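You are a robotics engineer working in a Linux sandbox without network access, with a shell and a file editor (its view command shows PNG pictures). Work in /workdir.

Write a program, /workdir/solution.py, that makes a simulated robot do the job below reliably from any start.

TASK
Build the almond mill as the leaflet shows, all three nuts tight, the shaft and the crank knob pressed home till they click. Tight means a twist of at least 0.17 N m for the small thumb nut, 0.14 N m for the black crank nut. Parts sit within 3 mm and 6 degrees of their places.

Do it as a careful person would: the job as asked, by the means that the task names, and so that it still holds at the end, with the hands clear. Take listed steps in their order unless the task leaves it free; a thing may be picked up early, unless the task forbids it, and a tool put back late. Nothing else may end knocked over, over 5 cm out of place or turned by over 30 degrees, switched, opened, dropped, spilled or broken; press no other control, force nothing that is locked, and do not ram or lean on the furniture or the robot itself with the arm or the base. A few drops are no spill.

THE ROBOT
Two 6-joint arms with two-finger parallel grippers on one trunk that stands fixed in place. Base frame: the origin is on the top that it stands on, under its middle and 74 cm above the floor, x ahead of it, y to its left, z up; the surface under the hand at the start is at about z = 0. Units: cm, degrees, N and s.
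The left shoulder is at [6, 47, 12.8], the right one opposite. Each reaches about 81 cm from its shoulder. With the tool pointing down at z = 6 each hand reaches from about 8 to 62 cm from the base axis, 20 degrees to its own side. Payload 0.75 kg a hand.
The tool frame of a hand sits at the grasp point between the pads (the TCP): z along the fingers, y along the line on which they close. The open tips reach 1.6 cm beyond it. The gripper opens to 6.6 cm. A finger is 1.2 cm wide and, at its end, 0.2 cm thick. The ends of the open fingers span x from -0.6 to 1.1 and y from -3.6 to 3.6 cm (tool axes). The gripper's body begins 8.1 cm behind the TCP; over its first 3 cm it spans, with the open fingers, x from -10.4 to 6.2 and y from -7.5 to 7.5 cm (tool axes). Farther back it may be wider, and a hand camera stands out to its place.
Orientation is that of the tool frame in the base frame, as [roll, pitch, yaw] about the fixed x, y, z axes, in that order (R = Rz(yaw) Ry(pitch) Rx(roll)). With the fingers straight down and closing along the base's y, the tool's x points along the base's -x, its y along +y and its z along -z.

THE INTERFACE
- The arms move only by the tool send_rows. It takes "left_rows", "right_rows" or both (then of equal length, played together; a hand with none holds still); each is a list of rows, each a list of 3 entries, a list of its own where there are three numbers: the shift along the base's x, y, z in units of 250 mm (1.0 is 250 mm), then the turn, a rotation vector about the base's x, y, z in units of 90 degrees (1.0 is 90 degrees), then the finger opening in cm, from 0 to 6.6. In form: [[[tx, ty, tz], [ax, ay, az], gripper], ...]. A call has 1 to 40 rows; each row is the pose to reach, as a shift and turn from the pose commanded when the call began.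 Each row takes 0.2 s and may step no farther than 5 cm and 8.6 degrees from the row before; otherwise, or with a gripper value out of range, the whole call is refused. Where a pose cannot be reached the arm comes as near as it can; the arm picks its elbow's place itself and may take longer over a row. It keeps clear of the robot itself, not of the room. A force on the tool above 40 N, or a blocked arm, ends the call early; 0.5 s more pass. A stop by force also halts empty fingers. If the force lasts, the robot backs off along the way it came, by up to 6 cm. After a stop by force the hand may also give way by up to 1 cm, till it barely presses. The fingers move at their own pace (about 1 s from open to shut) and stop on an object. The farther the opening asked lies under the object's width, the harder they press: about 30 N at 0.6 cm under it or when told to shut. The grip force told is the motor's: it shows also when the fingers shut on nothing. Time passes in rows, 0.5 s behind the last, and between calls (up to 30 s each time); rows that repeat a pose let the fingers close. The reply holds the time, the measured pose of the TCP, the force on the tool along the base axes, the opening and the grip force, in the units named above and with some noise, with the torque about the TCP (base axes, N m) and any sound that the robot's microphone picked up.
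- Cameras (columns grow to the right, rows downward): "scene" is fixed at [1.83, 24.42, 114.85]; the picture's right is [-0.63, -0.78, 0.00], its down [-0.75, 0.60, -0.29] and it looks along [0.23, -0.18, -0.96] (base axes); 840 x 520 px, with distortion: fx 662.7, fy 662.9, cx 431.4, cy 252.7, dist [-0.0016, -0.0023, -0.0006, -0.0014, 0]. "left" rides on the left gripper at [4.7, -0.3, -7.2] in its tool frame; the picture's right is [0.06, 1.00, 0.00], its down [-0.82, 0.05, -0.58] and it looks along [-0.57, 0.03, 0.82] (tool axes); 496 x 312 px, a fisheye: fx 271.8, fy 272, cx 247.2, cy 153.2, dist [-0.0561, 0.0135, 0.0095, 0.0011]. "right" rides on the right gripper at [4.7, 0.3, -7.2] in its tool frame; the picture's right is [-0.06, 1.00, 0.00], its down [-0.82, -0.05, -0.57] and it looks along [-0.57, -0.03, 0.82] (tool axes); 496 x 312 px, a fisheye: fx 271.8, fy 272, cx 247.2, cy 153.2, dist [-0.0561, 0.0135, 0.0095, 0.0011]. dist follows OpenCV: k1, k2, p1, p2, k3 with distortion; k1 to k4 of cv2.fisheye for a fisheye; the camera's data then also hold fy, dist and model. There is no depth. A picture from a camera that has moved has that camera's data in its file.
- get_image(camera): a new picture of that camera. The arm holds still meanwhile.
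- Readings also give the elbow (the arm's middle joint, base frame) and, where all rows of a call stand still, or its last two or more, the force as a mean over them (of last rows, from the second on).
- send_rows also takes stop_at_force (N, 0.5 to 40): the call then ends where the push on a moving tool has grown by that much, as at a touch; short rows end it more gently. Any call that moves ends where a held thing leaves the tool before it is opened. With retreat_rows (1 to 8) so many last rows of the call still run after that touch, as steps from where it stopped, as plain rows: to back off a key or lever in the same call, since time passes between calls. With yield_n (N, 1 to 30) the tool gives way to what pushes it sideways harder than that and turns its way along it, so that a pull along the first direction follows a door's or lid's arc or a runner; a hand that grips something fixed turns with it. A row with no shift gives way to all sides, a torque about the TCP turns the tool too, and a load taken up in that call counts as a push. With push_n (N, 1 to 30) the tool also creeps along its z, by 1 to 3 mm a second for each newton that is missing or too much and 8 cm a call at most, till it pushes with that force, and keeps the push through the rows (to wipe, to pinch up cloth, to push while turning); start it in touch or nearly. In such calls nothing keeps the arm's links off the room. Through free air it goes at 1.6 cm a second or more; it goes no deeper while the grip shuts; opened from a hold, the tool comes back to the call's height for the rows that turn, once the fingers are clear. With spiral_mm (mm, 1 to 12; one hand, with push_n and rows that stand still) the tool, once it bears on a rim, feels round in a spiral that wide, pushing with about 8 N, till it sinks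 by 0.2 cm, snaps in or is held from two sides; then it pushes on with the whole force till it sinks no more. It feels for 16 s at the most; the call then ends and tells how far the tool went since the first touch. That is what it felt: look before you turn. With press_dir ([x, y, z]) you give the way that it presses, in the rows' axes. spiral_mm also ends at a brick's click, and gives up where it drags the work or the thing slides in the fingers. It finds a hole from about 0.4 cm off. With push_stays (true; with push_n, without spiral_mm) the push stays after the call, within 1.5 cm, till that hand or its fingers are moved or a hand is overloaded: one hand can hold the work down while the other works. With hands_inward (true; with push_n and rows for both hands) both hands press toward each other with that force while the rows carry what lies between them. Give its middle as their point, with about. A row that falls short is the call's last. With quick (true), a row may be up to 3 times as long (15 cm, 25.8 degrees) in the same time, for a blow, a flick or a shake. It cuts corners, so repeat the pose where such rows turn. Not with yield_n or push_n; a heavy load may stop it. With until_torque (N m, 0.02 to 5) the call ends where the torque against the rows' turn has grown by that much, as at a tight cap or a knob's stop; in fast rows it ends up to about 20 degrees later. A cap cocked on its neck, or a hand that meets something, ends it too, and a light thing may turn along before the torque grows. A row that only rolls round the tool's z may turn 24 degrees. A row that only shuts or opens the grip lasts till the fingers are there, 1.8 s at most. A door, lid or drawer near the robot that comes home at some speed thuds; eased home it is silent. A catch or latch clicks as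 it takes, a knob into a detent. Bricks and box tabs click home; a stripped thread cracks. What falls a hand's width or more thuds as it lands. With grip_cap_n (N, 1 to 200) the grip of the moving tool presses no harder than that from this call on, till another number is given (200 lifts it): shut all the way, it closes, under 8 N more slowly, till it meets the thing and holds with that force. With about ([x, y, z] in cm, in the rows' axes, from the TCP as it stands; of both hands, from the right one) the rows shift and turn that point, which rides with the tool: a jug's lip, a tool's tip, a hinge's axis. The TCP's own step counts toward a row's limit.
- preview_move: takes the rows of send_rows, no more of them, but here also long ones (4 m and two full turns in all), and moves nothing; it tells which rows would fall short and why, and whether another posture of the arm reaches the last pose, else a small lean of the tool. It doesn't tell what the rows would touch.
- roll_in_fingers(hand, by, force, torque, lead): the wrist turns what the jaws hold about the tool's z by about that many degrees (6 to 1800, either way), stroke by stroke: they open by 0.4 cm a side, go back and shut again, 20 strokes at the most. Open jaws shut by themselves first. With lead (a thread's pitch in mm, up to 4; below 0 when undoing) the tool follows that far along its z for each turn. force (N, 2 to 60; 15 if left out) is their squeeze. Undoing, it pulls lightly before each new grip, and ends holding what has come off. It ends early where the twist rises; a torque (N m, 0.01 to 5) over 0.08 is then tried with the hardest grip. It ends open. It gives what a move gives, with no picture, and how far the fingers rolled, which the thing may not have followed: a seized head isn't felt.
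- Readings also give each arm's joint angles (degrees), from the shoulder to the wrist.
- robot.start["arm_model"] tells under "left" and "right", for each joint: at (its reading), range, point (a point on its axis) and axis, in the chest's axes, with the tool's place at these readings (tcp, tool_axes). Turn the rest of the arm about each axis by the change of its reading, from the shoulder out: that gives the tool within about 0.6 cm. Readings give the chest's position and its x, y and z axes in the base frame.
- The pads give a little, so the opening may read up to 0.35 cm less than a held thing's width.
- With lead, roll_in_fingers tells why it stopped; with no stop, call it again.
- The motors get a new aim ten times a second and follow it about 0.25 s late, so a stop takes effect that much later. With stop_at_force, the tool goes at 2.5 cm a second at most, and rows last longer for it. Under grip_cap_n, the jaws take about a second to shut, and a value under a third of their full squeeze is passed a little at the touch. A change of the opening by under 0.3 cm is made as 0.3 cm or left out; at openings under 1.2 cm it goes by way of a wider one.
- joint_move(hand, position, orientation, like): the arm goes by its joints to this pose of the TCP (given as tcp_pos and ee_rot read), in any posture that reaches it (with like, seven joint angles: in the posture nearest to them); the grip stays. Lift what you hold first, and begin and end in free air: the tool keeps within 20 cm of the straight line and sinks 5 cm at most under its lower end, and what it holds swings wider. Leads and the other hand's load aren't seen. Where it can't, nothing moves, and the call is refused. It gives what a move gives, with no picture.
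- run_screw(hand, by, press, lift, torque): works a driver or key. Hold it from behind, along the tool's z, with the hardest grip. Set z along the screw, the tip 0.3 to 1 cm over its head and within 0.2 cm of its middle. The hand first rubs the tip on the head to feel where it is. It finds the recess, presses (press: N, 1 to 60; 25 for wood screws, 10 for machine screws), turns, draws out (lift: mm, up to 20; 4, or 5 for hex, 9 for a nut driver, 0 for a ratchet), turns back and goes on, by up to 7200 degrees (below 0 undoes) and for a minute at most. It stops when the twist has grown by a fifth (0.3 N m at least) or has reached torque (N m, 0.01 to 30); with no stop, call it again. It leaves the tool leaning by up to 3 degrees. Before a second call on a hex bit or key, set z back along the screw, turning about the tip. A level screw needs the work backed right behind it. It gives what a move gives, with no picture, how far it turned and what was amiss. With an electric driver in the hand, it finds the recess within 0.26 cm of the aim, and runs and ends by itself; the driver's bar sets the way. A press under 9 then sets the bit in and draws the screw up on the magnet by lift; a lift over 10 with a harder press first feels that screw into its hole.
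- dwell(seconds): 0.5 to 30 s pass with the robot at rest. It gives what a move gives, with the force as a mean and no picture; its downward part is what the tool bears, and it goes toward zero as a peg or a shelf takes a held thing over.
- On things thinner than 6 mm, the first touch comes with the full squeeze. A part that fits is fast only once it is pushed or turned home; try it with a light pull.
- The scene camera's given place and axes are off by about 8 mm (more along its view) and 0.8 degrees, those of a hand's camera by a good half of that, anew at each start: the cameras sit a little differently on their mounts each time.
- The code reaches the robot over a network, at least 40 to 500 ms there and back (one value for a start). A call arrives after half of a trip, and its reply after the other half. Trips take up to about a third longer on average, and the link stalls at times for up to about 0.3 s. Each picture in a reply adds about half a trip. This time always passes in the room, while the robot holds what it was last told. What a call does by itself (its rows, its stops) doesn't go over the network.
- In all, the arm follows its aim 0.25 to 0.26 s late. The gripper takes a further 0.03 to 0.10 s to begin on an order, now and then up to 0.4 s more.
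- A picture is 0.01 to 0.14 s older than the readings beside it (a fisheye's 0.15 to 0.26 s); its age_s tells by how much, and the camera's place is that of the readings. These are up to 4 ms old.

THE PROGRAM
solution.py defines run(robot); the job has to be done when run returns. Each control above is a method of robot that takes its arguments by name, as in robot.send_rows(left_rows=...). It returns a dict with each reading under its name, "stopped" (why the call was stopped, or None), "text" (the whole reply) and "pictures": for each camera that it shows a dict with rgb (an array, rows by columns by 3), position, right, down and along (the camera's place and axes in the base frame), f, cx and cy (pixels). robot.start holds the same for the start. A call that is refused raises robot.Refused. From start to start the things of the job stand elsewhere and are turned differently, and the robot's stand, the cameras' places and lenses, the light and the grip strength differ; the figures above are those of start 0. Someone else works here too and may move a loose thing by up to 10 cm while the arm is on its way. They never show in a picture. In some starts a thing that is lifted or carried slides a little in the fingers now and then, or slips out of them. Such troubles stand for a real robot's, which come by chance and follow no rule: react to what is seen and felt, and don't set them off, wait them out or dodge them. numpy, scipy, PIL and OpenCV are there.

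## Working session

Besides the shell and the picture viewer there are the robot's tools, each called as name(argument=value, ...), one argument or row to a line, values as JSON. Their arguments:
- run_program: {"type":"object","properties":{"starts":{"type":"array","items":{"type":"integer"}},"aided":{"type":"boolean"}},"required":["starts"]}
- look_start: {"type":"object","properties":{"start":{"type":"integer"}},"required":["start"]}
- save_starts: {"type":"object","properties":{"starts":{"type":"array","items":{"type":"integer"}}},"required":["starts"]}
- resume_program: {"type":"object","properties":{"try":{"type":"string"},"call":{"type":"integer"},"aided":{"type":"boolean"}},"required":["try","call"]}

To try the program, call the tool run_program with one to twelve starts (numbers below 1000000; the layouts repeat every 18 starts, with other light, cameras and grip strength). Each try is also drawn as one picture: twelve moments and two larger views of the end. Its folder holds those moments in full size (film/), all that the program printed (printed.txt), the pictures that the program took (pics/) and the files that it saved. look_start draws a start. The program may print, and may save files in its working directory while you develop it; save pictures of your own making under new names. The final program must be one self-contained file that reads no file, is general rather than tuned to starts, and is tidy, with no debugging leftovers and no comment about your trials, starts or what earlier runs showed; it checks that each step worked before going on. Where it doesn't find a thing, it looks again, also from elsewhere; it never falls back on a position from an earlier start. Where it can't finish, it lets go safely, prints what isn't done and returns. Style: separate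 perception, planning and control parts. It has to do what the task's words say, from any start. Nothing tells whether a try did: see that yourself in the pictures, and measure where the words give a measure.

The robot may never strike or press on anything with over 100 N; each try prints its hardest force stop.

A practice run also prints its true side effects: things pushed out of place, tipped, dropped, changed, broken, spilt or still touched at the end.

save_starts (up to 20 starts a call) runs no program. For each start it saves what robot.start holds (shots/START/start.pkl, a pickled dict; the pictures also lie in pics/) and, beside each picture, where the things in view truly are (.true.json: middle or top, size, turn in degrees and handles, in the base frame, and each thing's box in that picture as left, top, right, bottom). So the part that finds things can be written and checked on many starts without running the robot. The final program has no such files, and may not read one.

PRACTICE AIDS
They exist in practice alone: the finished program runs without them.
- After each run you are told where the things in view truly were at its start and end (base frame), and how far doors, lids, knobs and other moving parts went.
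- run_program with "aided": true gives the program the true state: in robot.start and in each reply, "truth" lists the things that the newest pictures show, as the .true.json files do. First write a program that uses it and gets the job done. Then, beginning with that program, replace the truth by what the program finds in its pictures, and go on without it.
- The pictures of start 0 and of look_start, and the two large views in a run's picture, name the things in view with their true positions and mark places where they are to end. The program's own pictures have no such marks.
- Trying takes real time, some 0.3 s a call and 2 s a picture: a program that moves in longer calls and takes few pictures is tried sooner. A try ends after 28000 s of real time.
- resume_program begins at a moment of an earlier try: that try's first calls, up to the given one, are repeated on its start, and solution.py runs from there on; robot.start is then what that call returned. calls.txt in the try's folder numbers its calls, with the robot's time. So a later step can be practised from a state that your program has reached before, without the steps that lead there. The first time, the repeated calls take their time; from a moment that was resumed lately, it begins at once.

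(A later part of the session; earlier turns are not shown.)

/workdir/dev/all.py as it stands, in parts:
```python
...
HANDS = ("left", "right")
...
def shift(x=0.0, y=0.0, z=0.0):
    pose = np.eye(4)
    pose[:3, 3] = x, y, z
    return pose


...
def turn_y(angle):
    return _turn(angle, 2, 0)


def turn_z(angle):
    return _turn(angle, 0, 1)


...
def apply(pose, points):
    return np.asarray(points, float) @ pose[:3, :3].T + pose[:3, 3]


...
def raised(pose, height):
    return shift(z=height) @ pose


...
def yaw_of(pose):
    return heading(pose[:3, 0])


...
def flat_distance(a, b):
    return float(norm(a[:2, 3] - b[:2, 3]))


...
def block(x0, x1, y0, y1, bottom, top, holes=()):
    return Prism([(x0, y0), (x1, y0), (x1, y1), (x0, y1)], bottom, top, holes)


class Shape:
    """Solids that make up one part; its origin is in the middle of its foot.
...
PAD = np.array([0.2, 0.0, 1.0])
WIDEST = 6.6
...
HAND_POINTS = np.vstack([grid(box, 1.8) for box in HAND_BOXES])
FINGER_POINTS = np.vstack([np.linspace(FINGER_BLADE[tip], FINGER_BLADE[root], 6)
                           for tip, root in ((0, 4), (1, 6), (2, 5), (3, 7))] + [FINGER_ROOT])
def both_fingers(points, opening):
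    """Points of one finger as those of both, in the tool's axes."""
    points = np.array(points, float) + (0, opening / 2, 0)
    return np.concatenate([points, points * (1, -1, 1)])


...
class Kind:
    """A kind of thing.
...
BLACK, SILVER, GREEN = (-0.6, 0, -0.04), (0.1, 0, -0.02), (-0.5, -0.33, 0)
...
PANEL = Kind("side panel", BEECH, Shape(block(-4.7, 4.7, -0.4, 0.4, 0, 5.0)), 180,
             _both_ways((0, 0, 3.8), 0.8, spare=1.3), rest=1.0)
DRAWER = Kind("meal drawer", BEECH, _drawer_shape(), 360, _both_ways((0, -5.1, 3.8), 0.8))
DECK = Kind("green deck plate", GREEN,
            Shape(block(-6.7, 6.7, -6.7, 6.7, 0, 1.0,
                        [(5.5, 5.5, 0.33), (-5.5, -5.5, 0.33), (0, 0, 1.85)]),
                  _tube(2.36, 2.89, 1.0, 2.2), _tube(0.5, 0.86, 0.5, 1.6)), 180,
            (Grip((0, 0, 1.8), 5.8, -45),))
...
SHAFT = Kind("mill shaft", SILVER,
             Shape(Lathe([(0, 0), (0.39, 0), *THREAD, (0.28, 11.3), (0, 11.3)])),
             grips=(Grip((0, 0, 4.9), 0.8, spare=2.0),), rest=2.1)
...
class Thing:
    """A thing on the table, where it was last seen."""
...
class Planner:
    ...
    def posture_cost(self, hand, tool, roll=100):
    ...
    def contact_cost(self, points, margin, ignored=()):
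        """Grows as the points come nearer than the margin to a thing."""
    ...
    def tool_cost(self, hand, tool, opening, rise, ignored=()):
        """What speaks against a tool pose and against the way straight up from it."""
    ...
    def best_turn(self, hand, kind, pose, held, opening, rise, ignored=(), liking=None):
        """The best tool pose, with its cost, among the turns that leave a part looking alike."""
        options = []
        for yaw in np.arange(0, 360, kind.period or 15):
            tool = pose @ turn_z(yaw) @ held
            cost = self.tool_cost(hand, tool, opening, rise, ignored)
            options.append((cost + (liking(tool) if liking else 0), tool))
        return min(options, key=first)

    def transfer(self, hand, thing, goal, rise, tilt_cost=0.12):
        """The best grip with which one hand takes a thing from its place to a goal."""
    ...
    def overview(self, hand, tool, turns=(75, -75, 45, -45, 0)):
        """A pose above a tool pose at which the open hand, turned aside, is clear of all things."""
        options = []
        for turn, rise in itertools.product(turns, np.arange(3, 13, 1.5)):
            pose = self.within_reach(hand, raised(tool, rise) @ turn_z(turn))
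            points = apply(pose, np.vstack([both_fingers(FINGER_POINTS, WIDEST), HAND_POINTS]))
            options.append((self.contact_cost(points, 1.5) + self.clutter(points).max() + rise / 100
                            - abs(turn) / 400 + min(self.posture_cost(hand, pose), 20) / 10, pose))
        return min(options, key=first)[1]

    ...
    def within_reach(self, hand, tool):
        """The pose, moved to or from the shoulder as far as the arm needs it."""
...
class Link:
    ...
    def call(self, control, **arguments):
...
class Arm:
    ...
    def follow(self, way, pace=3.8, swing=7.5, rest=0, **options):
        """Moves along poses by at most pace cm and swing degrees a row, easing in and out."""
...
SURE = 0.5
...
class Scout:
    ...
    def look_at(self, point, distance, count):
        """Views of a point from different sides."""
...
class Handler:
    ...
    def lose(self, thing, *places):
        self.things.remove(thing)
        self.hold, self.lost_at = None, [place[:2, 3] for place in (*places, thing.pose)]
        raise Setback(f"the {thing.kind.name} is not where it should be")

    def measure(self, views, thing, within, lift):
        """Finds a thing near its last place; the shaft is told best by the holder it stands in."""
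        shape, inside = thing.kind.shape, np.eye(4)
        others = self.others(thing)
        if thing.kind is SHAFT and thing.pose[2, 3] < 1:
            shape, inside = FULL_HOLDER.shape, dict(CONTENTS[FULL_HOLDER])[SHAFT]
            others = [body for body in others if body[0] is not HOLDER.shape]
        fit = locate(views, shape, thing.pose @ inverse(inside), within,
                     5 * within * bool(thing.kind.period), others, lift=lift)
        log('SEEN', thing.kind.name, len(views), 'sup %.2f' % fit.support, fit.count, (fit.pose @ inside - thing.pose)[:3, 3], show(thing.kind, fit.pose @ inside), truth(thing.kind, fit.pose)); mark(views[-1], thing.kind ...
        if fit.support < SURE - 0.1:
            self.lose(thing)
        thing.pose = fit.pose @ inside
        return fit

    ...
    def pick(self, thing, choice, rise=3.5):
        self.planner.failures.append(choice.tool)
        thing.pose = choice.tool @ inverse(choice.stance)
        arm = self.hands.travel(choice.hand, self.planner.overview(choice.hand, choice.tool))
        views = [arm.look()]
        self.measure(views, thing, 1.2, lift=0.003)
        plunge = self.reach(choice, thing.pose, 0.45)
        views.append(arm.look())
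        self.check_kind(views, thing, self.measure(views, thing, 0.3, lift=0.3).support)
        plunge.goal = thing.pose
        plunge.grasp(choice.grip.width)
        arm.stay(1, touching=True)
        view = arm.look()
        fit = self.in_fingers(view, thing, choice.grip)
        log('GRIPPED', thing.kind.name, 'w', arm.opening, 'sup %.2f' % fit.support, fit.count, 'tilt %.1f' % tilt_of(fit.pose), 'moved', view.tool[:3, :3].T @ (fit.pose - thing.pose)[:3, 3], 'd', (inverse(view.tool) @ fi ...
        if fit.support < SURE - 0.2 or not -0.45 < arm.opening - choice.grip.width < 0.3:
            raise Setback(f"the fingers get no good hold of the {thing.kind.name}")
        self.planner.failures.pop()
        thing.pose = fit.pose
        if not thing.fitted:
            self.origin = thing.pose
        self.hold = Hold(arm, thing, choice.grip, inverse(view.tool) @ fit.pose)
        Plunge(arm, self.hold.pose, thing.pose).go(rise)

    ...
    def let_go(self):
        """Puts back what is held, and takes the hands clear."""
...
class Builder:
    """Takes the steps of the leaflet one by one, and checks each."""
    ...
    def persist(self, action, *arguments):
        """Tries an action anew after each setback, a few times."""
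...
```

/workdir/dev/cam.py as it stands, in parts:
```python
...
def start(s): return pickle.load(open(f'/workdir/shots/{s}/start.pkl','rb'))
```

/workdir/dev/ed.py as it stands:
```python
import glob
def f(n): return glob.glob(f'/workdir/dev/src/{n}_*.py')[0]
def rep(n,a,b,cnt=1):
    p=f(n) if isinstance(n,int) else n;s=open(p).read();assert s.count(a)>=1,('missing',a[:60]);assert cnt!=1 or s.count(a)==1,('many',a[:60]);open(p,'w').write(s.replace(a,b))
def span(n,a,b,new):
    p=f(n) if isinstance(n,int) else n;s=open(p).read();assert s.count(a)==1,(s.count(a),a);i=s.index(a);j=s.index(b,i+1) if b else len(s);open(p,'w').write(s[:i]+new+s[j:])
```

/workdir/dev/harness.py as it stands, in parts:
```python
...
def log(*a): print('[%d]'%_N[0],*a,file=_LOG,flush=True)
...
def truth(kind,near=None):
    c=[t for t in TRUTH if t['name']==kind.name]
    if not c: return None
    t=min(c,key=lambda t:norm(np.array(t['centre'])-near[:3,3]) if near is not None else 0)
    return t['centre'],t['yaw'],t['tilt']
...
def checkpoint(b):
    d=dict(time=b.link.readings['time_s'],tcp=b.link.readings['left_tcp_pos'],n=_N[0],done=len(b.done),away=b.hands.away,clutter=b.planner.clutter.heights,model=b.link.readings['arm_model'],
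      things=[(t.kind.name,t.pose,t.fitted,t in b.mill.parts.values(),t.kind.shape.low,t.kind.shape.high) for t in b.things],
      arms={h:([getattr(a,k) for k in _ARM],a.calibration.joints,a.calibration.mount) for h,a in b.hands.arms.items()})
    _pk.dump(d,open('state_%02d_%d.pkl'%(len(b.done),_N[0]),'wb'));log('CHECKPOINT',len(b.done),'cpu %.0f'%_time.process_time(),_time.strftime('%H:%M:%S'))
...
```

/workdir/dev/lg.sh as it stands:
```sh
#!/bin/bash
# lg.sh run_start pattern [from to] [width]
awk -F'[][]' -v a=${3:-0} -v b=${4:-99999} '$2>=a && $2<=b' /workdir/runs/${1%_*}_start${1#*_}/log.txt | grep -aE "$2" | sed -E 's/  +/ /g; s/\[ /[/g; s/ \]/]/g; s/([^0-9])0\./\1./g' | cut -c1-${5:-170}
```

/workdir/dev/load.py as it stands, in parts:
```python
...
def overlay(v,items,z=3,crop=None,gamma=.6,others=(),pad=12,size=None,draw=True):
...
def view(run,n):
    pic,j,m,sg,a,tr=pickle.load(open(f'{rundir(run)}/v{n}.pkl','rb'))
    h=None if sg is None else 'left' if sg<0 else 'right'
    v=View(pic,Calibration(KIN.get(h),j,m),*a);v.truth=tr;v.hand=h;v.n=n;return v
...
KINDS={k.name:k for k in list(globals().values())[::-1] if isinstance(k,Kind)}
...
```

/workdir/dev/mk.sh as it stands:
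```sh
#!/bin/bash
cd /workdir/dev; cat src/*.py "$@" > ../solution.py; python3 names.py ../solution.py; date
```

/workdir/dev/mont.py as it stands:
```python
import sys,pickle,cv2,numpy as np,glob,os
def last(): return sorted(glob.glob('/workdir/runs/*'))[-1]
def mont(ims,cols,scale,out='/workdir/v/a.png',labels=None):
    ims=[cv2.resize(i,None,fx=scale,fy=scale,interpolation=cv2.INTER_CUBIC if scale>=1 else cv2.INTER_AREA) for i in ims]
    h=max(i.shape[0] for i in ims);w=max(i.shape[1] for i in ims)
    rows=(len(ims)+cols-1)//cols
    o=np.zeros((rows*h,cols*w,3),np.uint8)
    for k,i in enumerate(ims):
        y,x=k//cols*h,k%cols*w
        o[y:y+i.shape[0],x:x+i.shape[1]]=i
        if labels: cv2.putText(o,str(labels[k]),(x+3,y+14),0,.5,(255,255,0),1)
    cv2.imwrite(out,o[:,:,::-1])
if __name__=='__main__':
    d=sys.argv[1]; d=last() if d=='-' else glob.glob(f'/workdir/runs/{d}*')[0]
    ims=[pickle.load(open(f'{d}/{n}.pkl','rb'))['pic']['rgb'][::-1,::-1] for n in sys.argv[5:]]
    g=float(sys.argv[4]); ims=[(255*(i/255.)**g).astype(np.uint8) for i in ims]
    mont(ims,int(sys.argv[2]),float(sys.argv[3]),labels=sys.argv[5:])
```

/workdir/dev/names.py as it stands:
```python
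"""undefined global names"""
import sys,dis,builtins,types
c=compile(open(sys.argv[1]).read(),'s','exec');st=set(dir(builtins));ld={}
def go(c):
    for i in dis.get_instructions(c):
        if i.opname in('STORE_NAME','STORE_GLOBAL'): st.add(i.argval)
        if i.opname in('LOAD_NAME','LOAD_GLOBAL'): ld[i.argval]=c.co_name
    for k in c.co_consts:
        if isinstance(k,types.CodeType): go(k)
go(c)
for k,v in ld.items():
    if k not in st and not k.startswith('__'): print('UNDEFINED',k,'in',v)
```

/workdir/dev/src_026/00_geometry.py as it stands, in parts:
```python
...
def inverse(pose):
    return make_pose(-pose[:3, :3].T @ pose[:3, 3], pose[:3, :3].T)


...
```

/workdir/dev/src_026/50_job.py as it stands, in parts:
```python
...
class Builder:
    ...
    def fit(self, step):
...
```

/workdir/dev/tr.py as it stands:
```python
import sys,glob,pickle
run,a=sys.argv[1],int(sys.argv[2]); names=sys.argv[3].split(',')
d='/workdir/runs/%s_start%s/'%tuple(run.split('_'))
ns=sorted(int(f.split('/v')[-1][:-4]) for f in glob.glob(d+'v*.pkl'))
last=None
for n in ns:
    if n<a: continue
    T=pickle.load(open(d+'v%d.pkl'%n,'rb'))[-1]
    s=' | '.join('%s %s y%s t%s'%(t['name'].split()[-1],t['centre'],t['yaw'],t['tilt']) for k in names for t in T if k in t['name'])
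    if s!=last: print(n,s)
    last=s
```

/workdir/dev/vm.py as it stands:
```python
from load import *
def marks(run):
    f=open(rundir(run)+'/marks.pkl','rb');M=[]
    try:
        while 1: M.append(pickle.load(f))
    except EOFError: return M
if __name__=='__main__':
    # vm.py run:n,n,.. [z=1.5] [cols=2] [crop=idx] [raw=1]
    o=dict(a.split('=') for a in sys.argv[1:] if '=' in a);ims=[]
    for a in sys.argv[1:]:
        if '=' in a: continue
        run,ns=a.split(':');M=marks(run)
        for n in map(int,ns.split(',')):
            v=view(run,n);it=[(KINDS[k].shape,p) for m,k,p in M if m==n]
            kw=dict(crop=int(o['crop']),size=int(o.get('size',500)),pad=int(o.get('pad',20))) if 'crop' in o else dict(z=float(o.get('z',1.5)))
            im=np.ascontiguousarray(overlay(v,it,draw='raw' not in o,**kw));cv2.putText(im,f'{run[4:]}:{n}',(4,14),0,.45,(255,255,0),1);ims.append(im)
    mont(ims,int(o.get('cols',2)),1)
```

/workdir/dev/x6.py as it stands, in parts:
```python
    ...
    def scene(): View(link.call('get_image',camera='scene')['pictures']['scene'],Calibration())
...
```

```bash
cd /workdir/dev; ./lg.sh 034_43 '^\[[0-9]+\] [A-Z=]' 1280 1305 220; ./lg.sh 034_43 'thing (black crank|peg|cone|ring|crank k)|MISSING'; python3 tr.py 034_43 0 'black crank,peg' | sort -u -k2 | head -4;  ./lg.sh 034_44 'SEEN cone' 660 700; ./lg.sh 034_52 'MISSING'; ./lg.sh 034_44 . 262 264 330; ./lg.sh 034_52 . 510 512 330; python3 vm.py 034_start43:1293,1304,1319 034_start44:676 z=0.9 cols=4
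```

```text
[1286] TRACK green deck plate sup .68 157 [-.02 .01 .01] [-. .02 -.12] [36.75 11.09 7.84] yaw -102.9 tilt .4 ([36.8, 10.9, 7.7], 77.0, 0)
[1286] PLACED copper spacer sup .73 181 [.06 -.06 .14] [.47 -.22 -.01] [36.8 11.13 16.93] yaw -42.9 tilt .4 ([36.8, 10.8, 16.9], -111.0, 5)
[1286] CHECKPOINT 16 cpu 131 10:46:31
[1286] ===== black crank nut left cost 8.3 tilt -35 spot [44. 38.]
[1288] SEEN black crank nut 1 sup .51 74 [.05 .03 .] [66.04 31.54 .72] yaw 120.0 tilt .0 None
[1294] SEEN black crank nut 2 sup .40 184 [-.03 .01 .12] [66.01 31.55 .84] yaw 120.0 tilt .0 None
[1298] GRIPPED black crank nut w 2.65 sup .25 105 tilt .0 moved [. .07 .] d [-.07 .04 -.09]
[1298] SETBACK the fingers get no good hold of the black crank nut
[1301] ===== black crank nut left cost 8.7 tilt 35 spot [44. 38.]
[1304] SEEN black crank nut 1 sup .29 28 [-.03 -.07 -.] [65.98 31.48 .84] yaw -60.0 tilt .0 None
[1304] SETBACK the black crank nut is not where it should be
[40] thing peg rest [29.08 -10.48 .55] yaw -.0 tilt .0
[40] thing cone burr [42.86 -5.54 1.02] yaw -.0 tilt .0
[40] thing ring burr [22.6 -4.5 .98] yaw -.0 tilt .0
[40] thing black crank nut [65.99 31.51 .72] yaw .0 tilt .0
[40] thing crank knob [26.21 29.74 1.81] yaw -.0 tilt .0
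[40] MISSING [] 18
4 
[676] SEEN cone burr 1 sup .40 131 [-.06 -.1 .] [44.75 6.73 1.1] yaw -45.0 tilt .0 ([44.9, 6.7, 1.1], -140.0, 0)
[689] SEEN cone burr 1 sup .49 134 [.02 -.03 .] [44.88 6.75 1.06] yaw -90.0 tilt .0 ([44.9, 6.7, 1.1], -140.0, 0)
[695] SEEN cone burr 2 sup .53 311 [-.09 .05 .21] [44.79 6.79 1.27] yaw -90.0 tilt .0 ([44.9, 6.7, 1.1], -140.0, 0)
[40] MISSING ['feed worm'] 17
[262] . send l 17 t 489.7 [30.27, 5.54, 12.42] F [1.3, -.7, 2.5] Tz -.1 w 6.59 .0
[263] TRACK mill base sup .65 82 [-.06 .06 .06] [.02 .01 .31] [30.27 6.16 4.79] yaw -92.2 tilt .6 ([30.5, 6.1, 4.5], -93.0, 0)
[263] PLACED green deck plate sup .70 1605 [.11 .1 -.08] [-. -.03 -.38] [30.24 6.14 7.89] yaw -92.2 tilt .6 ([30.5, 6.0, 7.7], 87.0, 0)
[263] CHECKPOINT 5 cpu 77 10:24:16
[263] ===== small thumb nut left cost 1.8 tilt -35 spot [14. 16.]
[264] . send l 20 t 497.4 [3.12, 32.62, 8.57] F [.1, -1.4, 2.4] Tz -.09 w 6.59 .1 left hand out of reach, approached as far as the arm can: row 16 (row 16: the arm would meet the robot's body; short by 1.7 cm and .0 degrees)
[264] SETBACK the left arm fell short of a pose
[510] . send l 2 t 800.3 [40.23, 4.36, 9.19] F [8.4, -11.0, 1.5] Tz -.06 w 3.6 .0
[510] SCREW True (np.float64(-153.0), np.float64(153.0))
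[511] . send l 5 t 802.0 [40.31, 4.28, 11.13] F [3.6, -4.5, .6] Tz -.01 w 3.6 .1
[511] go 2.50 lag -.56 bear -1.3 miss [.07 .1 .14] err [. . . .]
[511] CHECKPOINT 6 cpu 86 10:32:20
[511] ===== small thumb nut left cost 1.8 tilt -35 spot [32. 28.]
[512] . send l 38 t 810.5 [15.48, 36.55, 8.75] F [-.4, -2.1, 2.3] Tz .12 w 6.6 .0 left hand out of reach, approached as far as the arm can: row 34 (row 34: the arm would meet the robot's body; short by 1.2 cm and .0 degrees)
[512] SETBACK the left arm fell short of a poseTraceback (most recent call last):
  File "/workdir/dev/vm.py", line 14, in <module>
    v=view(run,n);it=[(KINDS[k].shape,p) for m,k,p in M if m==n]
  File "/workdir/dev/load.py", line 30, in view
    pic,j,m,sg,a,tr=pickle.load(open(f'{rundir(run)}/v{n}.pkl','rb'))
                                ~~~~^^^^^^^^^^^^^^^^^^^^^^^^^^^^^^^^
FileNotFoundError: [Errno 2] No such file or directory: '/workdir/runs/034_start43/v1293.pkl'
```

View /workdir/v/a.png

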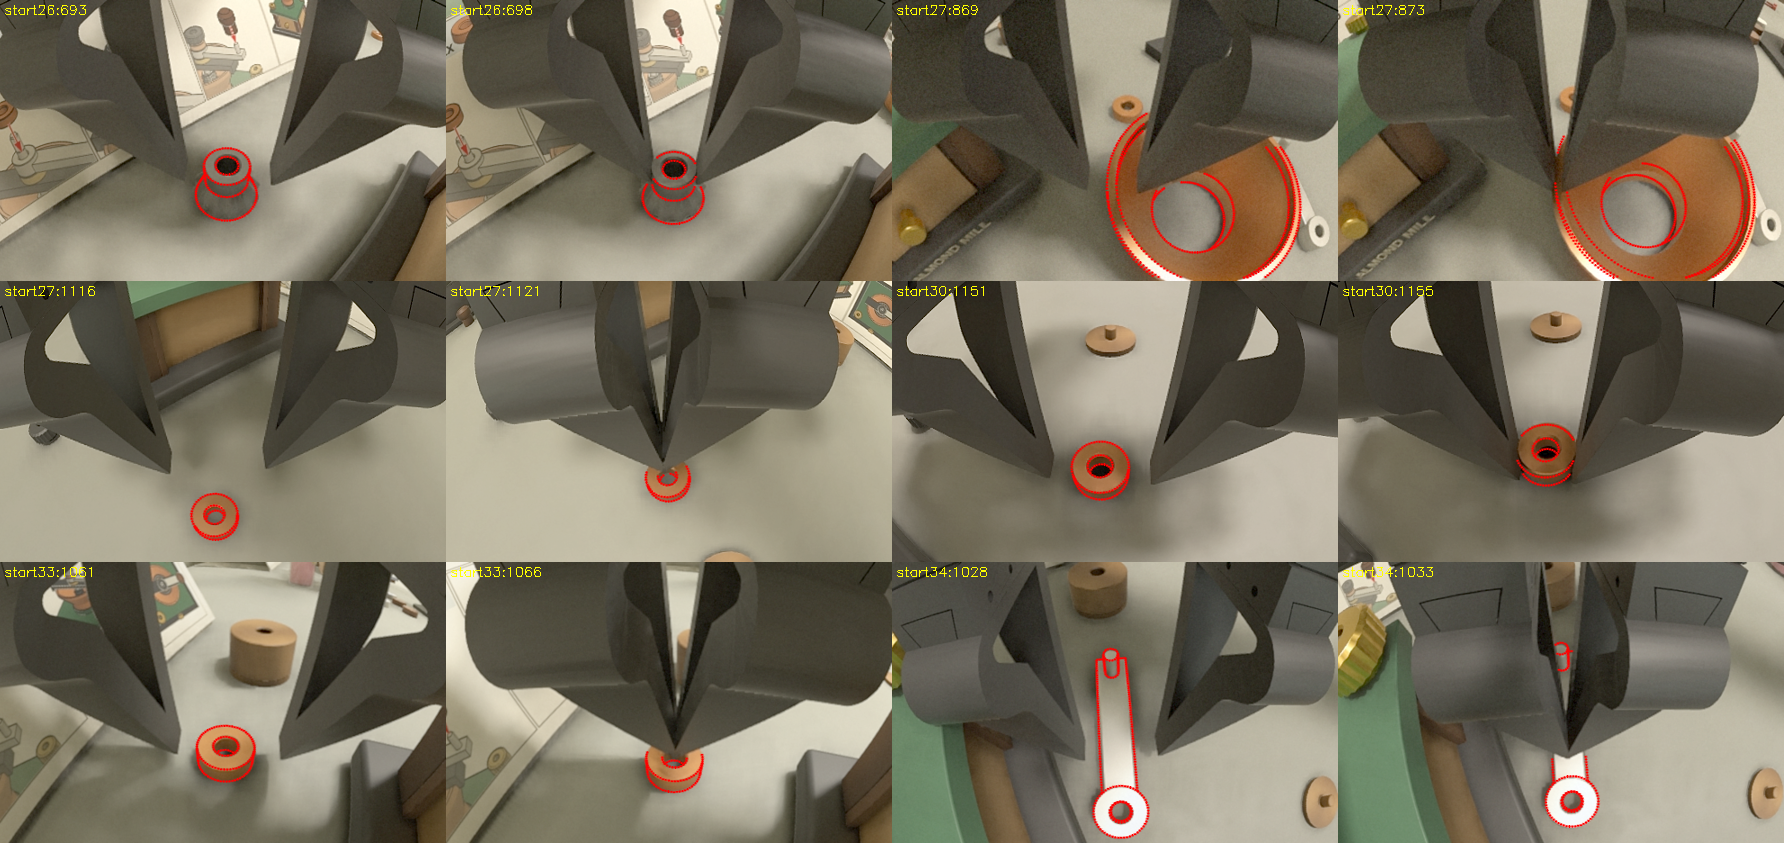

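```bash
cd /workdir/dev; cat > t.py <<'E'
from load import *
from vm import marks
run='034_start43';M=marks(run);ims=[]
for n in (1288,1294):
    v=view(run,n);ims.append(np.ascontiguousarray(overlay(v,[(KINDS[k].shape,p) for m,k,p in M if m==n],z=1.2)))
s=pickle.load(open('/workdir/shots/7/start.pkl','rb'))['pictures']['scene']['rgb'];ims.append(cv2.resize(s,(595,374),interpolation=cv2.INTER_AREA))
mont(ims,3,1)
for k in range(18):
    T=json.load(open(glob.glob(f'/workdir/shots/{k}/pics/*scene.true.json')[0]));T=T if isinstance(T,list) else T['things']
    print(k,len(T),[(t['name'][:11],t['centre'][:2]) for t in T if t['name'] in('black crank nut','crank knob')])
E
python3 t.py
```

```text
0 16 []
1 16 []
2 16 []
3 16 []
4 16 []
5 16 []
6 16 []
7 16 []
8 16 []
9 16 []
10 16 []
11 16 []
12 16 []
13 16 []
14 16 []
15 16 []
16 16 []
17 16 []
```

View /workdir/v/a.png

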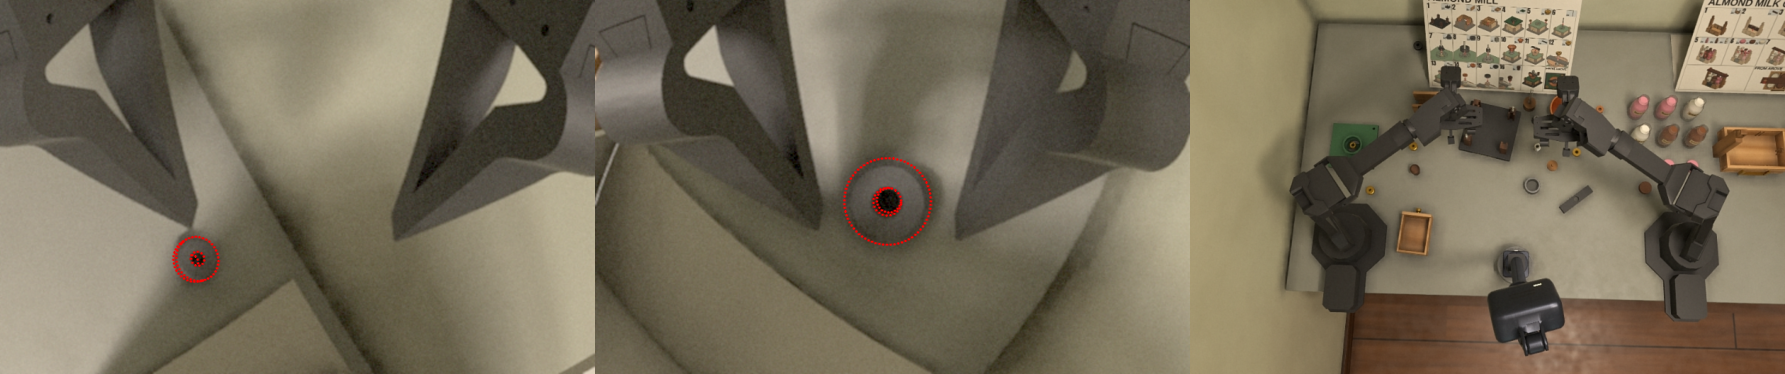

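```bash
cd /workdir/dev; cat > e.py <<'E'
from ed import *
rep(50,'''        if fit.support < SURE - 0.1:
            self.lose(thing)
''','''        if fit.support < (SURE - 0.1 if flat_distance(fit.pose, thing.pose) > 0.3 else SURE / 2):
            self.lose(thing)
''')
rep(50,"        if fit.support < SURE - 0.2 or not -0.45","        if fit.support < SURE / 3 or not -0.45")
span(30,"            pose = self.within_reach(hand, raised(tool, rise) @ turn_z(turn))","        return min(options","""            pose = raised(tool, rise) @ turn_z(turn)
            pose = self.within_reach(hand, pose @ shift(y=(inverse(pose) @ tool)[1, 3]))
            points = apply(pose, np.vstack([both_fingers(FINGER_POINTS, WIDEST), HAND_POINTS]))
            options.append((self.contact_cost(points, 1.5) + self.clutter(points).max() + rise / 100
                            + max(0, 2 - points[:, 2].min())
                            + max(0, abs((inverse(pose) @ tool)[1, 3]) - 1) / 6
                            - abs(turn) / 400 + min(self.posture_cost(hand, pose), 20) / 10, pose))
""")
E
python3 e.py
cat > x12.py <<'E'

def run(robot):
    b=Builder(robot);b.persist(b.scout.survey);b.persist(b.study_base);checkpoint(b)
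    rng=np.random.default_rng(_START);parts=[t for t in b.things if t.kind.grips];pan=[t for t in parts if t.kind is PANEL]
    parts=[t for t in parts if t.kind is not PANEL];rng.shuffle(parts);parts+=[pan[i] for i in rng.permutation(3)[:2]]
    for t in parts:
        try:
            c=min((b.planner.transfer(h,t,t.pose,4) for h in HANDS),key=lambda c:c.cost)
            if c.cost>6: continue
            log('=====',t.kind.name,c.hand,c.cost);b.handler.pick(t,c);arm=b.handler.hold.arm;p0=t.pose[:3,3].copy()
            wild=_START%2 and t.kind not in(PANEL,SHAFT,DECK,DRAWER)
            h=rng.uniform(4,7) if wild else rng.uniform(3,11 if t.kind in(PANEL,SHAFT,DECK,DRAWER) else 16)
            way=[b.planner.within_reach(arm.hand,raised(arm.tool,h))]
            if wild:
                o=[way[0]@shift(*PAD)@turn_z(rng.uniform(0,360))@turn_y(rng.uniform(30,55))@shift(*-PAD) for _ in range(30)]
                o=[x@turn_z(-yaw_of(inverse(way[0])@x)) for x in o]
                way.append(b.planner.within_reach(arm.hand,min(o,key=lambda x:max(.5,b.planner.tool_cost(arm.hand,x,3,3,[t])))))
            arm.follow(way,pace=3)
            b.handler.hold=None;arm.ordered_opening=min(6.6,c.grip.width+.5)
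            with suppress(Setback): arm.follow([b.planner.within_reach(arm.hand,shift(*rng.uniform(-2,2,2),5)@arm.tool)],pace=3,rest=4)
            b.things.remove(t)
            far=b.scout.look_at((p0[0],p0[1],0),22,2);T=truth(t.kind,t.pose)
            if T is None:
                b.link.call('get_image',camera='scene');T=truth(t.kind,t.pose)
            log('DROP',t.kind.name,'wild',wild,'h %.0f'%(h+3.5),p0,T)
            if T is None: continue
            known=[(x.kind.name,x.pose,x.fitted,False,x.kind.shape.low,x.kind.shape.high) for x in b.things]
            s=t.kind.shape;r=float(max((s.high-s.low)[:2].max(),s.height if T[2]>10 else 0)/2)
            b.things.append(Thing(Kind('dropped',SILVER,Shape(block(-r,r,-r,r,0,2*max(T[0][2],.3)))),shift(*T[0][:2])))
            near=b.scout.look_at((*T[0][:2],1),9,3) if T[0][2]>0 else []
            with open('drops.pkl','ab') as f: _pk.dump((t.kind.name,p0,T,[v.n for v in far],[v.n for v in near],known),f)
        except Setback as e:
            log('SETBACK',e);b.handler.let_go()
E
./mk.sh harness.py x12.py
```

```text
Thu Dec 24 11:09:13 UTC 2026
```

run_program(
  starts=[54,55,56,57,58,59,63,64],
  aided=true,
)

```text
start 54: the program ran to its end; ended at 990 s after 460 calls; force stops 0; side effects: none; picture: runs/035_start54/film.png
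truly, at the start (base frame, cm): mill base middle [35.1, 9.7, 4.5], turned -81.0 degrees; side panel middle [40.6, 26.5, 2.9], turned -90.0 degrees; side panel middle [44.6, 26.5, 2.9], turned -90.0 degrees; side panel middle [48.6, 26.5, 2.9], turned -90.0 degrees; meal drawer middle [14.6, 11.1, 2.4], turned -176.0 degrees; green deck plate middle [44.6, 48.4, 1.1], turned -112.0 degrees; cone burr middle [42.9, -15.3, 1.1], turned -162.0 degrees; ring burr middle [15.8, -8.7, 1.1], turned -176.0 degrees; feed worm middle [24.8, -25.8, 1.1], turned -54.0 degrees; copper hopper middle [53.8, -20.3, 2.4], turned 97.0 degrees; black bridge middle [39.5, -25.6, 0.7], turned 146.0 degrees; brass bush middle [49.2, 7.3, 0.8], turned 128.0 degrees; mill crank middle [13.9, -1.2, 1.1], turned 179.0 degrees; copper spacer middle [18.5, -27.5, 0.4], turned 46.0 degrees; small thumb nut middle [12.6, 36.4, 0.8], turned -168.0 degrees; small thumb nut middle [22.8, 31.7, 0.8], turned -32.0 degrees
truly, at the end (base frame, cm): mill base middle [35.1, 9.7, 4.5], turned -81.0 degrees; side panel middle [40.6, 26.5, 2.9], turned -90.0 degrees; side panel middle [46.6, 26.6, 2.2], turned -88.0 degrees; side panel middle [50.7, 26.8, 1.8], turned -89.0 degrees; meal drawer middle [14.7, 11.1, 2.4], turned 174.0 degrees; green deck plate middle [44.2, 48.3, 1.1], turned -112.0 degrees; cone burr middle [42.6, -15.5, 1.1], turned -158.0 degrees; ring burr middle [15.4, -9.3, 1.1], turned -179.0 degrees; feed worm middle [24.7, -25.8, 1.1], turned -68.0 degrees; copper hopper middle [53.4, -20.8, 2.4], turned 102.0 degrees; black bridge middle [40.5, -25.6, 0.7], turned 161.0 degrees; brass bush middle [49.0, 7.2, 0.8], turned 136.0 degrees; mill crank middle [13.9, -1.2, 1.1],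 turned 178.0 degrees; copper spacer middle [18.3, -27.4, 0.4], turned 38.0 degrees; small thumb nut middle [7.7, 29.7, 0.8], turned -146.0 degrees; small thumb nut middle [13.7, 32.2, 0.8], turned -168.0 degrees

start 55: the program ran to its end; ended at 906 s after 414 calls; force stops 0; side effects: none; picture: runs/035_start55/film.png
truly, at the start (base frame, cm): mill base middle [27.8, 12.8, 4.5], turned -75.0 degrees; side panel middle [40.6, 26.5, 2.9], turned -90.0 degrees; side panel middle [44.6, 26.5, 2.9], turned -90.0 degrees; side panel middle [48.6, 26.5, 2.9], turned -90.0 degrees; meal drawer middle [24.4, 35.3, 2.4], turned 2.0 degrees; green deck plate middle [45.1, 49.9, 1.1], turned -162.0 degrees; cone burr middle [11.3, 8.7, 1.1], turned -105.0 degrees; ring burr middle [20.5, -3.9, 1.1], turned -61.0 degrees; feed worm middle [31.2, -16.0, 1.1], turned -91.0 degrees; copper hopper middle [54.1, -21.6, 2.4], turned 99.0 degrees; black bridge middle [39.8, -8.1, 0.7], turned 112.0 degrees; brass bush middle [47.4, 11.1, 0.8], turned 48.0 degrees; mill crank middle [24.0, -15.9, 1.1], turned -75.0 degrees; copper spacer middle [42.0, 13.3, 0.4], turned -62.0 degrees; small thumb nut middle [33.6, 27.7, 0.8], turned 126.0 degrees; small thumb nut middle [7.9, 15.0, 0.8], turned 90.0 degrees
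truly, at the end (base frame, cm): mill base middle [27.8, 12.8, 4.5], turned -75.0 degrees; side panel middle [40.6, 26.5, 2.9], turned -90.0 degrees; side panel middle [44.6, 26.5, 2.9], turned -90.0 degrees; side panel middle [48.6, 26.5, 2.9], turned -90.0 degrees; meal drawer middle [24.4, 35.2, 2.4], turned 2.0 degrees; green deck plate middle [44.5, 49.8, 1.1], turned -162.0 degrees; cone burr middle [14.8, -1.5, 1.1], turned -108.0 degrees; ring burr middle [22.4, -1.2, 1.1], turned -46.0 degrees; feed worm middle [31.3, -15.9, 1.1], turned -94.0 degrees; copper hopper middle [56.3, -24.5, 2.4], turned 100.0 degrees; black bridge middle [40.9, -3.4, 0.7], turned 146.0 degrees; brass bush middle [51.2, 17.9, 0.9], turned -94.0 degrees; mill crank middle [22.4, -21.3, 1.1], turned -37.0 degrees; copper spacer middle [43.0, 8.1, 1.0], turned 105.0 degrees; small thumb nut middle [30.0, 32.4, 0.8], turned -56.0 degrees; small thumb nut middle [9.9, 14.9, 1.3], turned -94.0 degrees

start 56: the program ran to its end; ended at 885 s after 418 calls; force stops 0; side effects: none; picture: runs/035_start56/film.png
truly, at the start (base frame, cm): mill base middle [34.6, 10.0, 4.5], turned -90.0 degrees; side panel middle [40.6, 26.5, 2.9], turned -90.0 degrees; side panel middle [44.6, 26.5, 2.9], turned -90.0 degrees; side panel middle [48.6, 26.5, 2.9], turned -90.0 degrees; meal drawer middle [17.4, 17.6, 2.4], turned -96.0 degrees; green deck plate middle [30.9, 42.5, 1.1], turned 41.0 degrees; cone burr middle [62.0, -15.7, 1.1], turned -97.0 degrees; ring burr middle [35.7, -13.4, 1.1], turned -131.0 degrees; feed worm middle [29.8, 28.2, 1.1], turned 140.0 degrees; copper hopper middle [45.5, -16.4, 2.4], turned -90.0 degrees; black bridge middle [23.9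, -7.5, 0.7], turned 97.0 degrees; brass bush middle [39.8, -4.4, 0.8], turned -18.0 degrees; mill crank middle [14.8, -19.8, 1.1], turned 49.0 degrees; copper spacer middle [9.9, 8.4, 0.4], turned 90.0 degrees; small thumb nut middle [47.1, 10.3, 0.8], turned 16.0 degrees; small thumb nut middle [47.5, 37.6, 0.8], turned -22.0 degrees
truly, at the end (base frame, cm): mill base middle [34.6, 10.0, 4.5], turned -90.0 degrees; side panel middle [41.0, 26.5, 2.9], turned -90.0 degrees; side panel middle [44.6, 26.5, 2.9], turned -90.0 degrees; side panel middle [48.6, 26.5, 2.9], turned -90.0 degrees; meal drawer middle [16.7, 18.0, 2.4], turned -105.0 degrees; green deck plate middle [30.5, 42.5, 1.1], turned 40.0 degrees; cone burr middle [61.6, -16.0, 1.1], turned -91.0 degrees; ring burr middle [35.7, -13.6, 1.1], turned -135.0 degrees; feed worm middle [20.9, 22.6, 1.1], turned 169.0 degrees; copper hopper middle [28.3, -10.9, 3.1], turned -129.0 degrees; black bridge middle [23.7, -7.4, 0.7], turned 97.0 degrees; brass bush middle [39.5, -4.6, 0.8], turned -23.0 degrees; mill crank middle [15.2, -22.6, 1.0], turned 6.0 degrees; copper spacer middle [10.0, 8.4, 0.4], turned 91.0 degrees; small thumb nut middle [46.8, 10.5, 0.8], turned 12.0 degrees; small thumb nut middle [47.1, 34.1, 0.8], turned 20.0 degrees

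start 57: the program ran to its end; ended at 896 s after 421 calls; force stops 0; side effects: none; picture: runs/035_start57/film.png
truly, at the start (base frame, cm): mill base middle [30.9, 4.2, 4.5], turned -162.0 degrees; side panel middle [35.6, 21.5, 2.9], turned -90.0 degrees; side panel middle [39.6, 21.5, 2.9], turned -90.0 degrees; side panel middle [43.6, 21.5, 2.9], turned -90.0 degrees; meal drawer middle [11.0, 22.2, 2.4], turned -95.0 degrees; green deck plate middle [43.2, 35.1, 1.1], turned -87.0 degrees; cone burr middle [17.4, -0.2, 1.1], turned 30.0 degrees; ring burr middle [10.5, -0.8, 1.1], turned -8.0 degrees; feed worm middle [33.2, -8.8, 1.1], turned 19.0 degrees; copper hopper middle [36.3, -29.9, 2.4], turned -93.0 degrees; black bridge middle [24.3, -31.7, 0.7], turned -111.0 degrees; brass bush middle [8.5, -15.2, 0.8], turned -84.0 degrees; mill crank middle [22.2, -13.5, 1.1], turned -116.0 degrees; copper spacer middle [28.7, -16.2, 0.4], turned 139.0 degrees; small thumb nut middle [4.1, 32.5, 0.8], turned 174.0 degrees; small thumb nut middle [24.6, 21.2, 0.8], turned -159.0 degrees
truly, at the end (base frame, cm): mill base middle [30.9, 4.2, 4.5], turned -162.0 degrees; side panel middle [35.6, 20.4, 2.9], turned -91.0 degrees; side panel middle [39.6, 21.5, 2.9], turned -90.0 degrees; side panel middle [43.6, 21.5, 2.9], turned -90.0 degrees; meal drawer middle [10.9, 21.4, 2.4], turned -91.0 degrees; green deck plate middle [42.8, 35.3, 1.1], turned -87.0 degrees; cone burr middle [16.8, -0.5, 1.1], turned 30.0 degrees; ring burr middle [5.1, -6.5, 1.1], turned -66.0 degrees; feed worm middle [26.1, -11.6, 1.0], turned -80.0 degrees; copper hopper middle [34.8, -29.1, 3.5], turned -108.0 degrees; black bridge middle [26.5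, -37.2, 0.7], turned -72.0 degrees; brass bush middle [5.1, -17.3, 0.8], turned -37.0 degrees; mill crank middle [22.2, -13.5, 1.1], turned -115.0 degrees; copper spacer middle [25.8, -17.6, 0.4], turned 115.0 degrees; small thumb nut middle [4.9, 28.7, 0.8], turned 105.0 degrees; small thumb nut middle [25.8, 20.8, 0.8], turned 111.0 degrees

start 58: the program ran to its end; ended at 1053 s after 473 calls; force stops 0; side effects: none; picture: runs/035_start58/film.png
truly, at the start (base frame, cm): mill base middle [27.8, 5.7, 4.5], turned -88.0 degrees; side panel middle [35.6, 21.5, 2.9], turned -90.0 degrees; side panel middle [39.6, 21.5, 2.9], turned -90.0 degrees; side panel middle [43.6, 21.5, 2.9], turned -90.0 degrees; meal drawer middle [19.4, 23.1, 2.4], turned 87.0 degrees; green deck plate middle [40.7, 36.4, 1.1], turned 6.0 degrees; cone burr middle [40.4, 7.4, 1.1], turned -62.0 degrees; ring burr middle [30.3, 23.0, 1.1], turned 172.0 degrees; feed worm middle [15.5, -5.2, 1.1], turned -17.0 degrees; copper hopper middle [39.4, -19.5, 2.4], turned 31.0 degrees; black bridge middle [15.6, -27.2, 0.7], turned -58.0 degrees; brass bush middle [29.4, -6.4, 0.8], turned -63.0 degrees; mill crank middle [3.8, -10.6, 1.1], turned -1.0 degrees; copper spacer middle [18.8, -17.4, 0.4], turned -8.0 degrees; small thumb nut middle [3.5, 14.8, 0.8], turned -130.0 degrees; small thumb nut middle [27.2, 41.9, 0.8], turned -25.0 degrees
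truly, at the end (base frame, cm): mill base middle [27.8, 5.7, 4.5], turned -88.0 degrees; side panel middle [33.4, 18.5, 2.1], turned -76.0 degrees; side panel middle [39.6, 21.5, 2.9], turned -90.0 degrees; side panel middle [44.4, 21.5, 3.9], turned -95.0 degrees; meal drawer middle [18.8, 22.9, 2.4], turned 87.0 degrees; green deck plate middle [40.2, 36.4, 1.1], turned 6.0 degrees; cone burr middle [40.4, 7.4, 1.1], turned -64.0 degrees; ring burr middle [31.0, 22.0, 1.1], turned 171.0 degrees; feed worm middle [26.2, -8.5, 1.0], turned 71.0 degrees; copper hopper middle [37.0, -15.7, 2.4], turned 39.0 degrees; black bridge middle [15.7, -26.5, 0.7], turned -58.0 degrees; brass bush middle [29.3, -6.6, 0.8], turned -43.0 degrees; mill crank middle [3.2, -8.8, 1.0], turned -2.0 degrees; copper spacer middle [18.9, -17.2, 0.4], turned -9.0 degrees; small thumb nut middle [3.7, 14.6, 0.8], turned -110.0 degrees; small thumb nut middle [30.0, 49.3, 0.8], turned -43.0 degrees

start 59: the program ran to its end; ended at 849 s after 408 calls; force stops 0; side effects: none; picture: runs/035_start59/film.png
truly, at the start (base frame, cm): mill base middle [33.3, 9.9, 4.5], turned -95.0 degrees; side panel middle [40.6, 26.5, 2.9], turned -90.0 degrees; side panel middle [44.6, 26.5, 2.9], turned -90.0 degrees; side panel middle [48.6, 26.5, 2.9], turned -90.0 degrees; meal drawer middle [24.5, 25.9, 2.4], turned -92.0 degrees; green deck plate middle [47.7, 48.2, 1.1], turned 177.0 degrees; cone burr middle [46.2, 10.3, 1.1], turned -61.0 degrees; ring burr middle [22.6, -5.1, 1.1], turned 13.0 degrees; feed worm middle [13.8, 8.4, 1.1], turned -108.0 degrees; copper hopper middle [46.9, -18.4, 2.4], turned 1.0 degrees; black bridge middle [9.5, -9.3, 0.7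], turned 163.0 degrees; brass bush middle [45.2, 1.5, 0.8], turned 155.0 degrees; mill crank middle [13.0, 1.5, 1.1], turned 30.0 degrees; copper spacer middle [20.8, -21.2, 0.4], turned -160.0 degrees; small thumb nut middle [9.2, 28.8, 0.8], turned -67.0 degrees; small thumb nut middle [19.4, 46.1, 0.8], turned -44.0 degrees
truly, at the end (base frame, cm): mill base middle [33.3, 9.9, 4.5], turned -95.0 degrees; side panel middle [40.6, 26.5, 2.9], turned -90.0 degrees; side panel middle [44.1, 26.1, 1.8], turned -84.0 degrees; side panel middle [49.0, 26.5, 2.9], turned -90.0 degrees; meal drawer middle [24.8, 25.5, 2.4], turned -93.0 degrees; green deck plate middle [47.2, 48.3, 1.1], turned 176.0 degrees; cone burr middle [42.9, 6.8, 1.2], turned -1.0 degrees; ring burr middle [14.8, -2.8, 1.1], turned 125.0 degrees; feed worm middle [11.4, 3.1, 1.1], turned 37.0 degrees; copper hopper middle [55.4, -10.3, 2.4], turned -49.0 degrees; black bridge middle [7.2, -8.3, 0.7], turned 109.0 degrees; brass bush middle [45.0, 1.4, 0.9], turned 165.0 degrees; mill crank middle [13.0, 1.5, 1.1], turned 30.0 degrees; copper spacer middle [16.8, -26.5, 1.0], turned -119.0 degrees; small thumb nut middle [6.2, 32.7, 0.8], turned 151.0 degrees; small thumb nut middle [19.3, 45.8, 0.8], turned -46.0 degrees

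start 63: the program ran to its end; ended at 940 s after 445 calls; force stops 0; side effects: none; picture: runs/035_start63/film.png
truly, at the start (base frame, cm): mill base middle [31.4, 6.5, 4.5], turned -87.0 degrees; side panel middle [35.6, 21.5, 2.9], turned -90.0 degrees; side panel middle [39.6, 21.5, 2.9], turned -90.0 degrees; side panel middle [43.6, 21.5, 2.9], turned -90.0 degrees; meal drawer middle [21.7, 24.2, 2.4], turned -79.0 degrees; green deck plate middle [36.8, 39.3, 1.1], turned -103.0 degrees; cone burr middle [53.9, -20.9, 1.1], turned -39.0 degrees; ring burr middle [18.2, -4.4, 1.1], turned 26.0 degrees; feed worm middle [2.0, -18.1, 1.1], turned -125.0 degrees; copper hopper middle [38.4, -22.1, 2.4], turned -77.0 degrees; black bridge middle [27.7, -21.5, 0.7], turned -99.0 degrees; brass bush middle [19.2, -31.5, 0.8], turned -67.0 degrees; mill crank middle [11.3, -13.4, 1.1], turned -30.0 degrees; copper spacer middle [24.9, -9.4, 0.4], turned -72.0 degrees; small thumb nut middle [1.0, 30.9, 0.8], turned -101.0 degrees; small thumb nut middle [24.2, 38.7, 0.8], turned 69.0 degrees
truly, at the end (base frame, cm): mill base middle [31.4, 6.5, 4.5], turned -87.0 degrees; side panel middle [35.6, 21.3, 1.8], turned -76.0 degrees; side panel middle [40.0, 21.5, 2.9], turned -90.0 degrees; side panel middle [43.6, 21.5, 2.9], turned -90.0 degrees; meal drawer middle [22.0, 23.6, 2.4], turned -70.0 degrees; green deck plate middle [36.1, 39.5, 1.1], turned -102.0 degrees; cone burr middle [53.8, -15.1, 1.3], turned -38.0 degrees; ring burr middle [18.7, -2.7, 1.1], turned 25.0 degrees; feed worm middle [0.4, -22.3, 1.1], turned -163.0 degrees; copper hopper middle [39.8, -15.3, 2.4], turned -73.0 degrees; black bridge middle [34.1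, -22.2, 0.7], turned -123.0 degrees; brass bush middle [17.1, -37.1, 1.2], turned 80.0 degrees; mill crank middle [5.6, -18.1, 1.0], turned -1.0 degrees; copper spacer middle [17.6, -11.0, 0.4], turned -117.0 degrees; small thumb nut middle [-4.5, 36.5, 1.3], turned -66.0 degrees; small thumb nut middle [20.0, 35.7, 1.3], turned -159.0 degrees

start 64: the program ran to its end; ended at 1050 s after 453 calls; force stops 0; side effects: none; picture: runs/035_start64/film.png
truly, at the start (base frame, cm): mill base middle [32.9, 10.9, 4.5], turned -83.0 degrees; side panel middle [40.6, 26.5, 2.9], turned -90.0 degrees; side panel middle [44.6, 26.5, 2.9], turned -90.0 degrees; side panel middle [48.6, 26.5, 2.9], turned -90.0 degrees; meal drawer middle [25.0, -4.1, 2.4], turned 88.0 degrees; green deck plate middle [41.0, 48.2, 1.1], turned 83.0 degrees; cone burr middle [13.0, 2.0, 1.1], turned -76.0 degrees; ring burr middle [46.9, 15.4, 1.1], turned 110.0 degrees; feed worm middle [47.1, -15.2, 1.1], turned -4.0 degrees; copper hopper middle [37.8, -19.9, 2.4], turned -115.0 degrees; black bridge middle [23.2, -22.9, 0.7], turned -136.0 degrees; brass bush middle [18.9, 15.3, 0.8], turned -161.0 degrees; mill crank middle [12.9, 8.0, 1.1], turned -12.0 degrees; copper spacer middle [7.4, -11.8, 0.4], turned -171.0 degrees; small thumb nut middle [25.3, 23.9, 0.8], turned -36.0 degrees; small thumb nut middle [22.2, 46.4, 0.8], turned -159.0 degrees
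truly, at the end (base frame, cm): mill base middle [32.9, 10.9, 4.5], turned -83.0 degrees; side panel middle [40.6, 26.6, 2.9], turned -90.0 degrees; side panel middle [44.6, 26.5, 2.9], turned -90.0 degrees; side panel middle [50.8, 26.5, 1.7], turned -88.0 degrees; meal drawer middle [25.2, -3.8, 2.4], turned 89.0 degrees; green deck plate middle [40.8, 48.1, 1.1], turned 83.0 degrees; cone burr middle [13.1, 2.0, 1.1], turned -77.0 degrees; ring burr middle [46.7, 15.5, 1.1], turned 110.0 degrees; feed worm middle [35.9, -9.4, 1.0], turned -135.0 degrees; copper hopper middle [32.9, -16.2, 3.5], turned -128.0 degrees; black bridge middle [23.3, -22.9, 0.7], turned -136.0 degrees; brass bush middle [19.0, 15.3, 0.8], turned -154.0 degrees; mill crank middle [12.2, 17.8, 1.1], turned 25.0 degrees; copper spacer middle [7.4, -12.0, 0.4], turned -173.0 degrees; small thumb nut middle [20.7, 19.2, 0.8], turned -22.0 degrees; small thumb nut middle [22.4, 46.4, 0.8], turned -167.0 degrees
```

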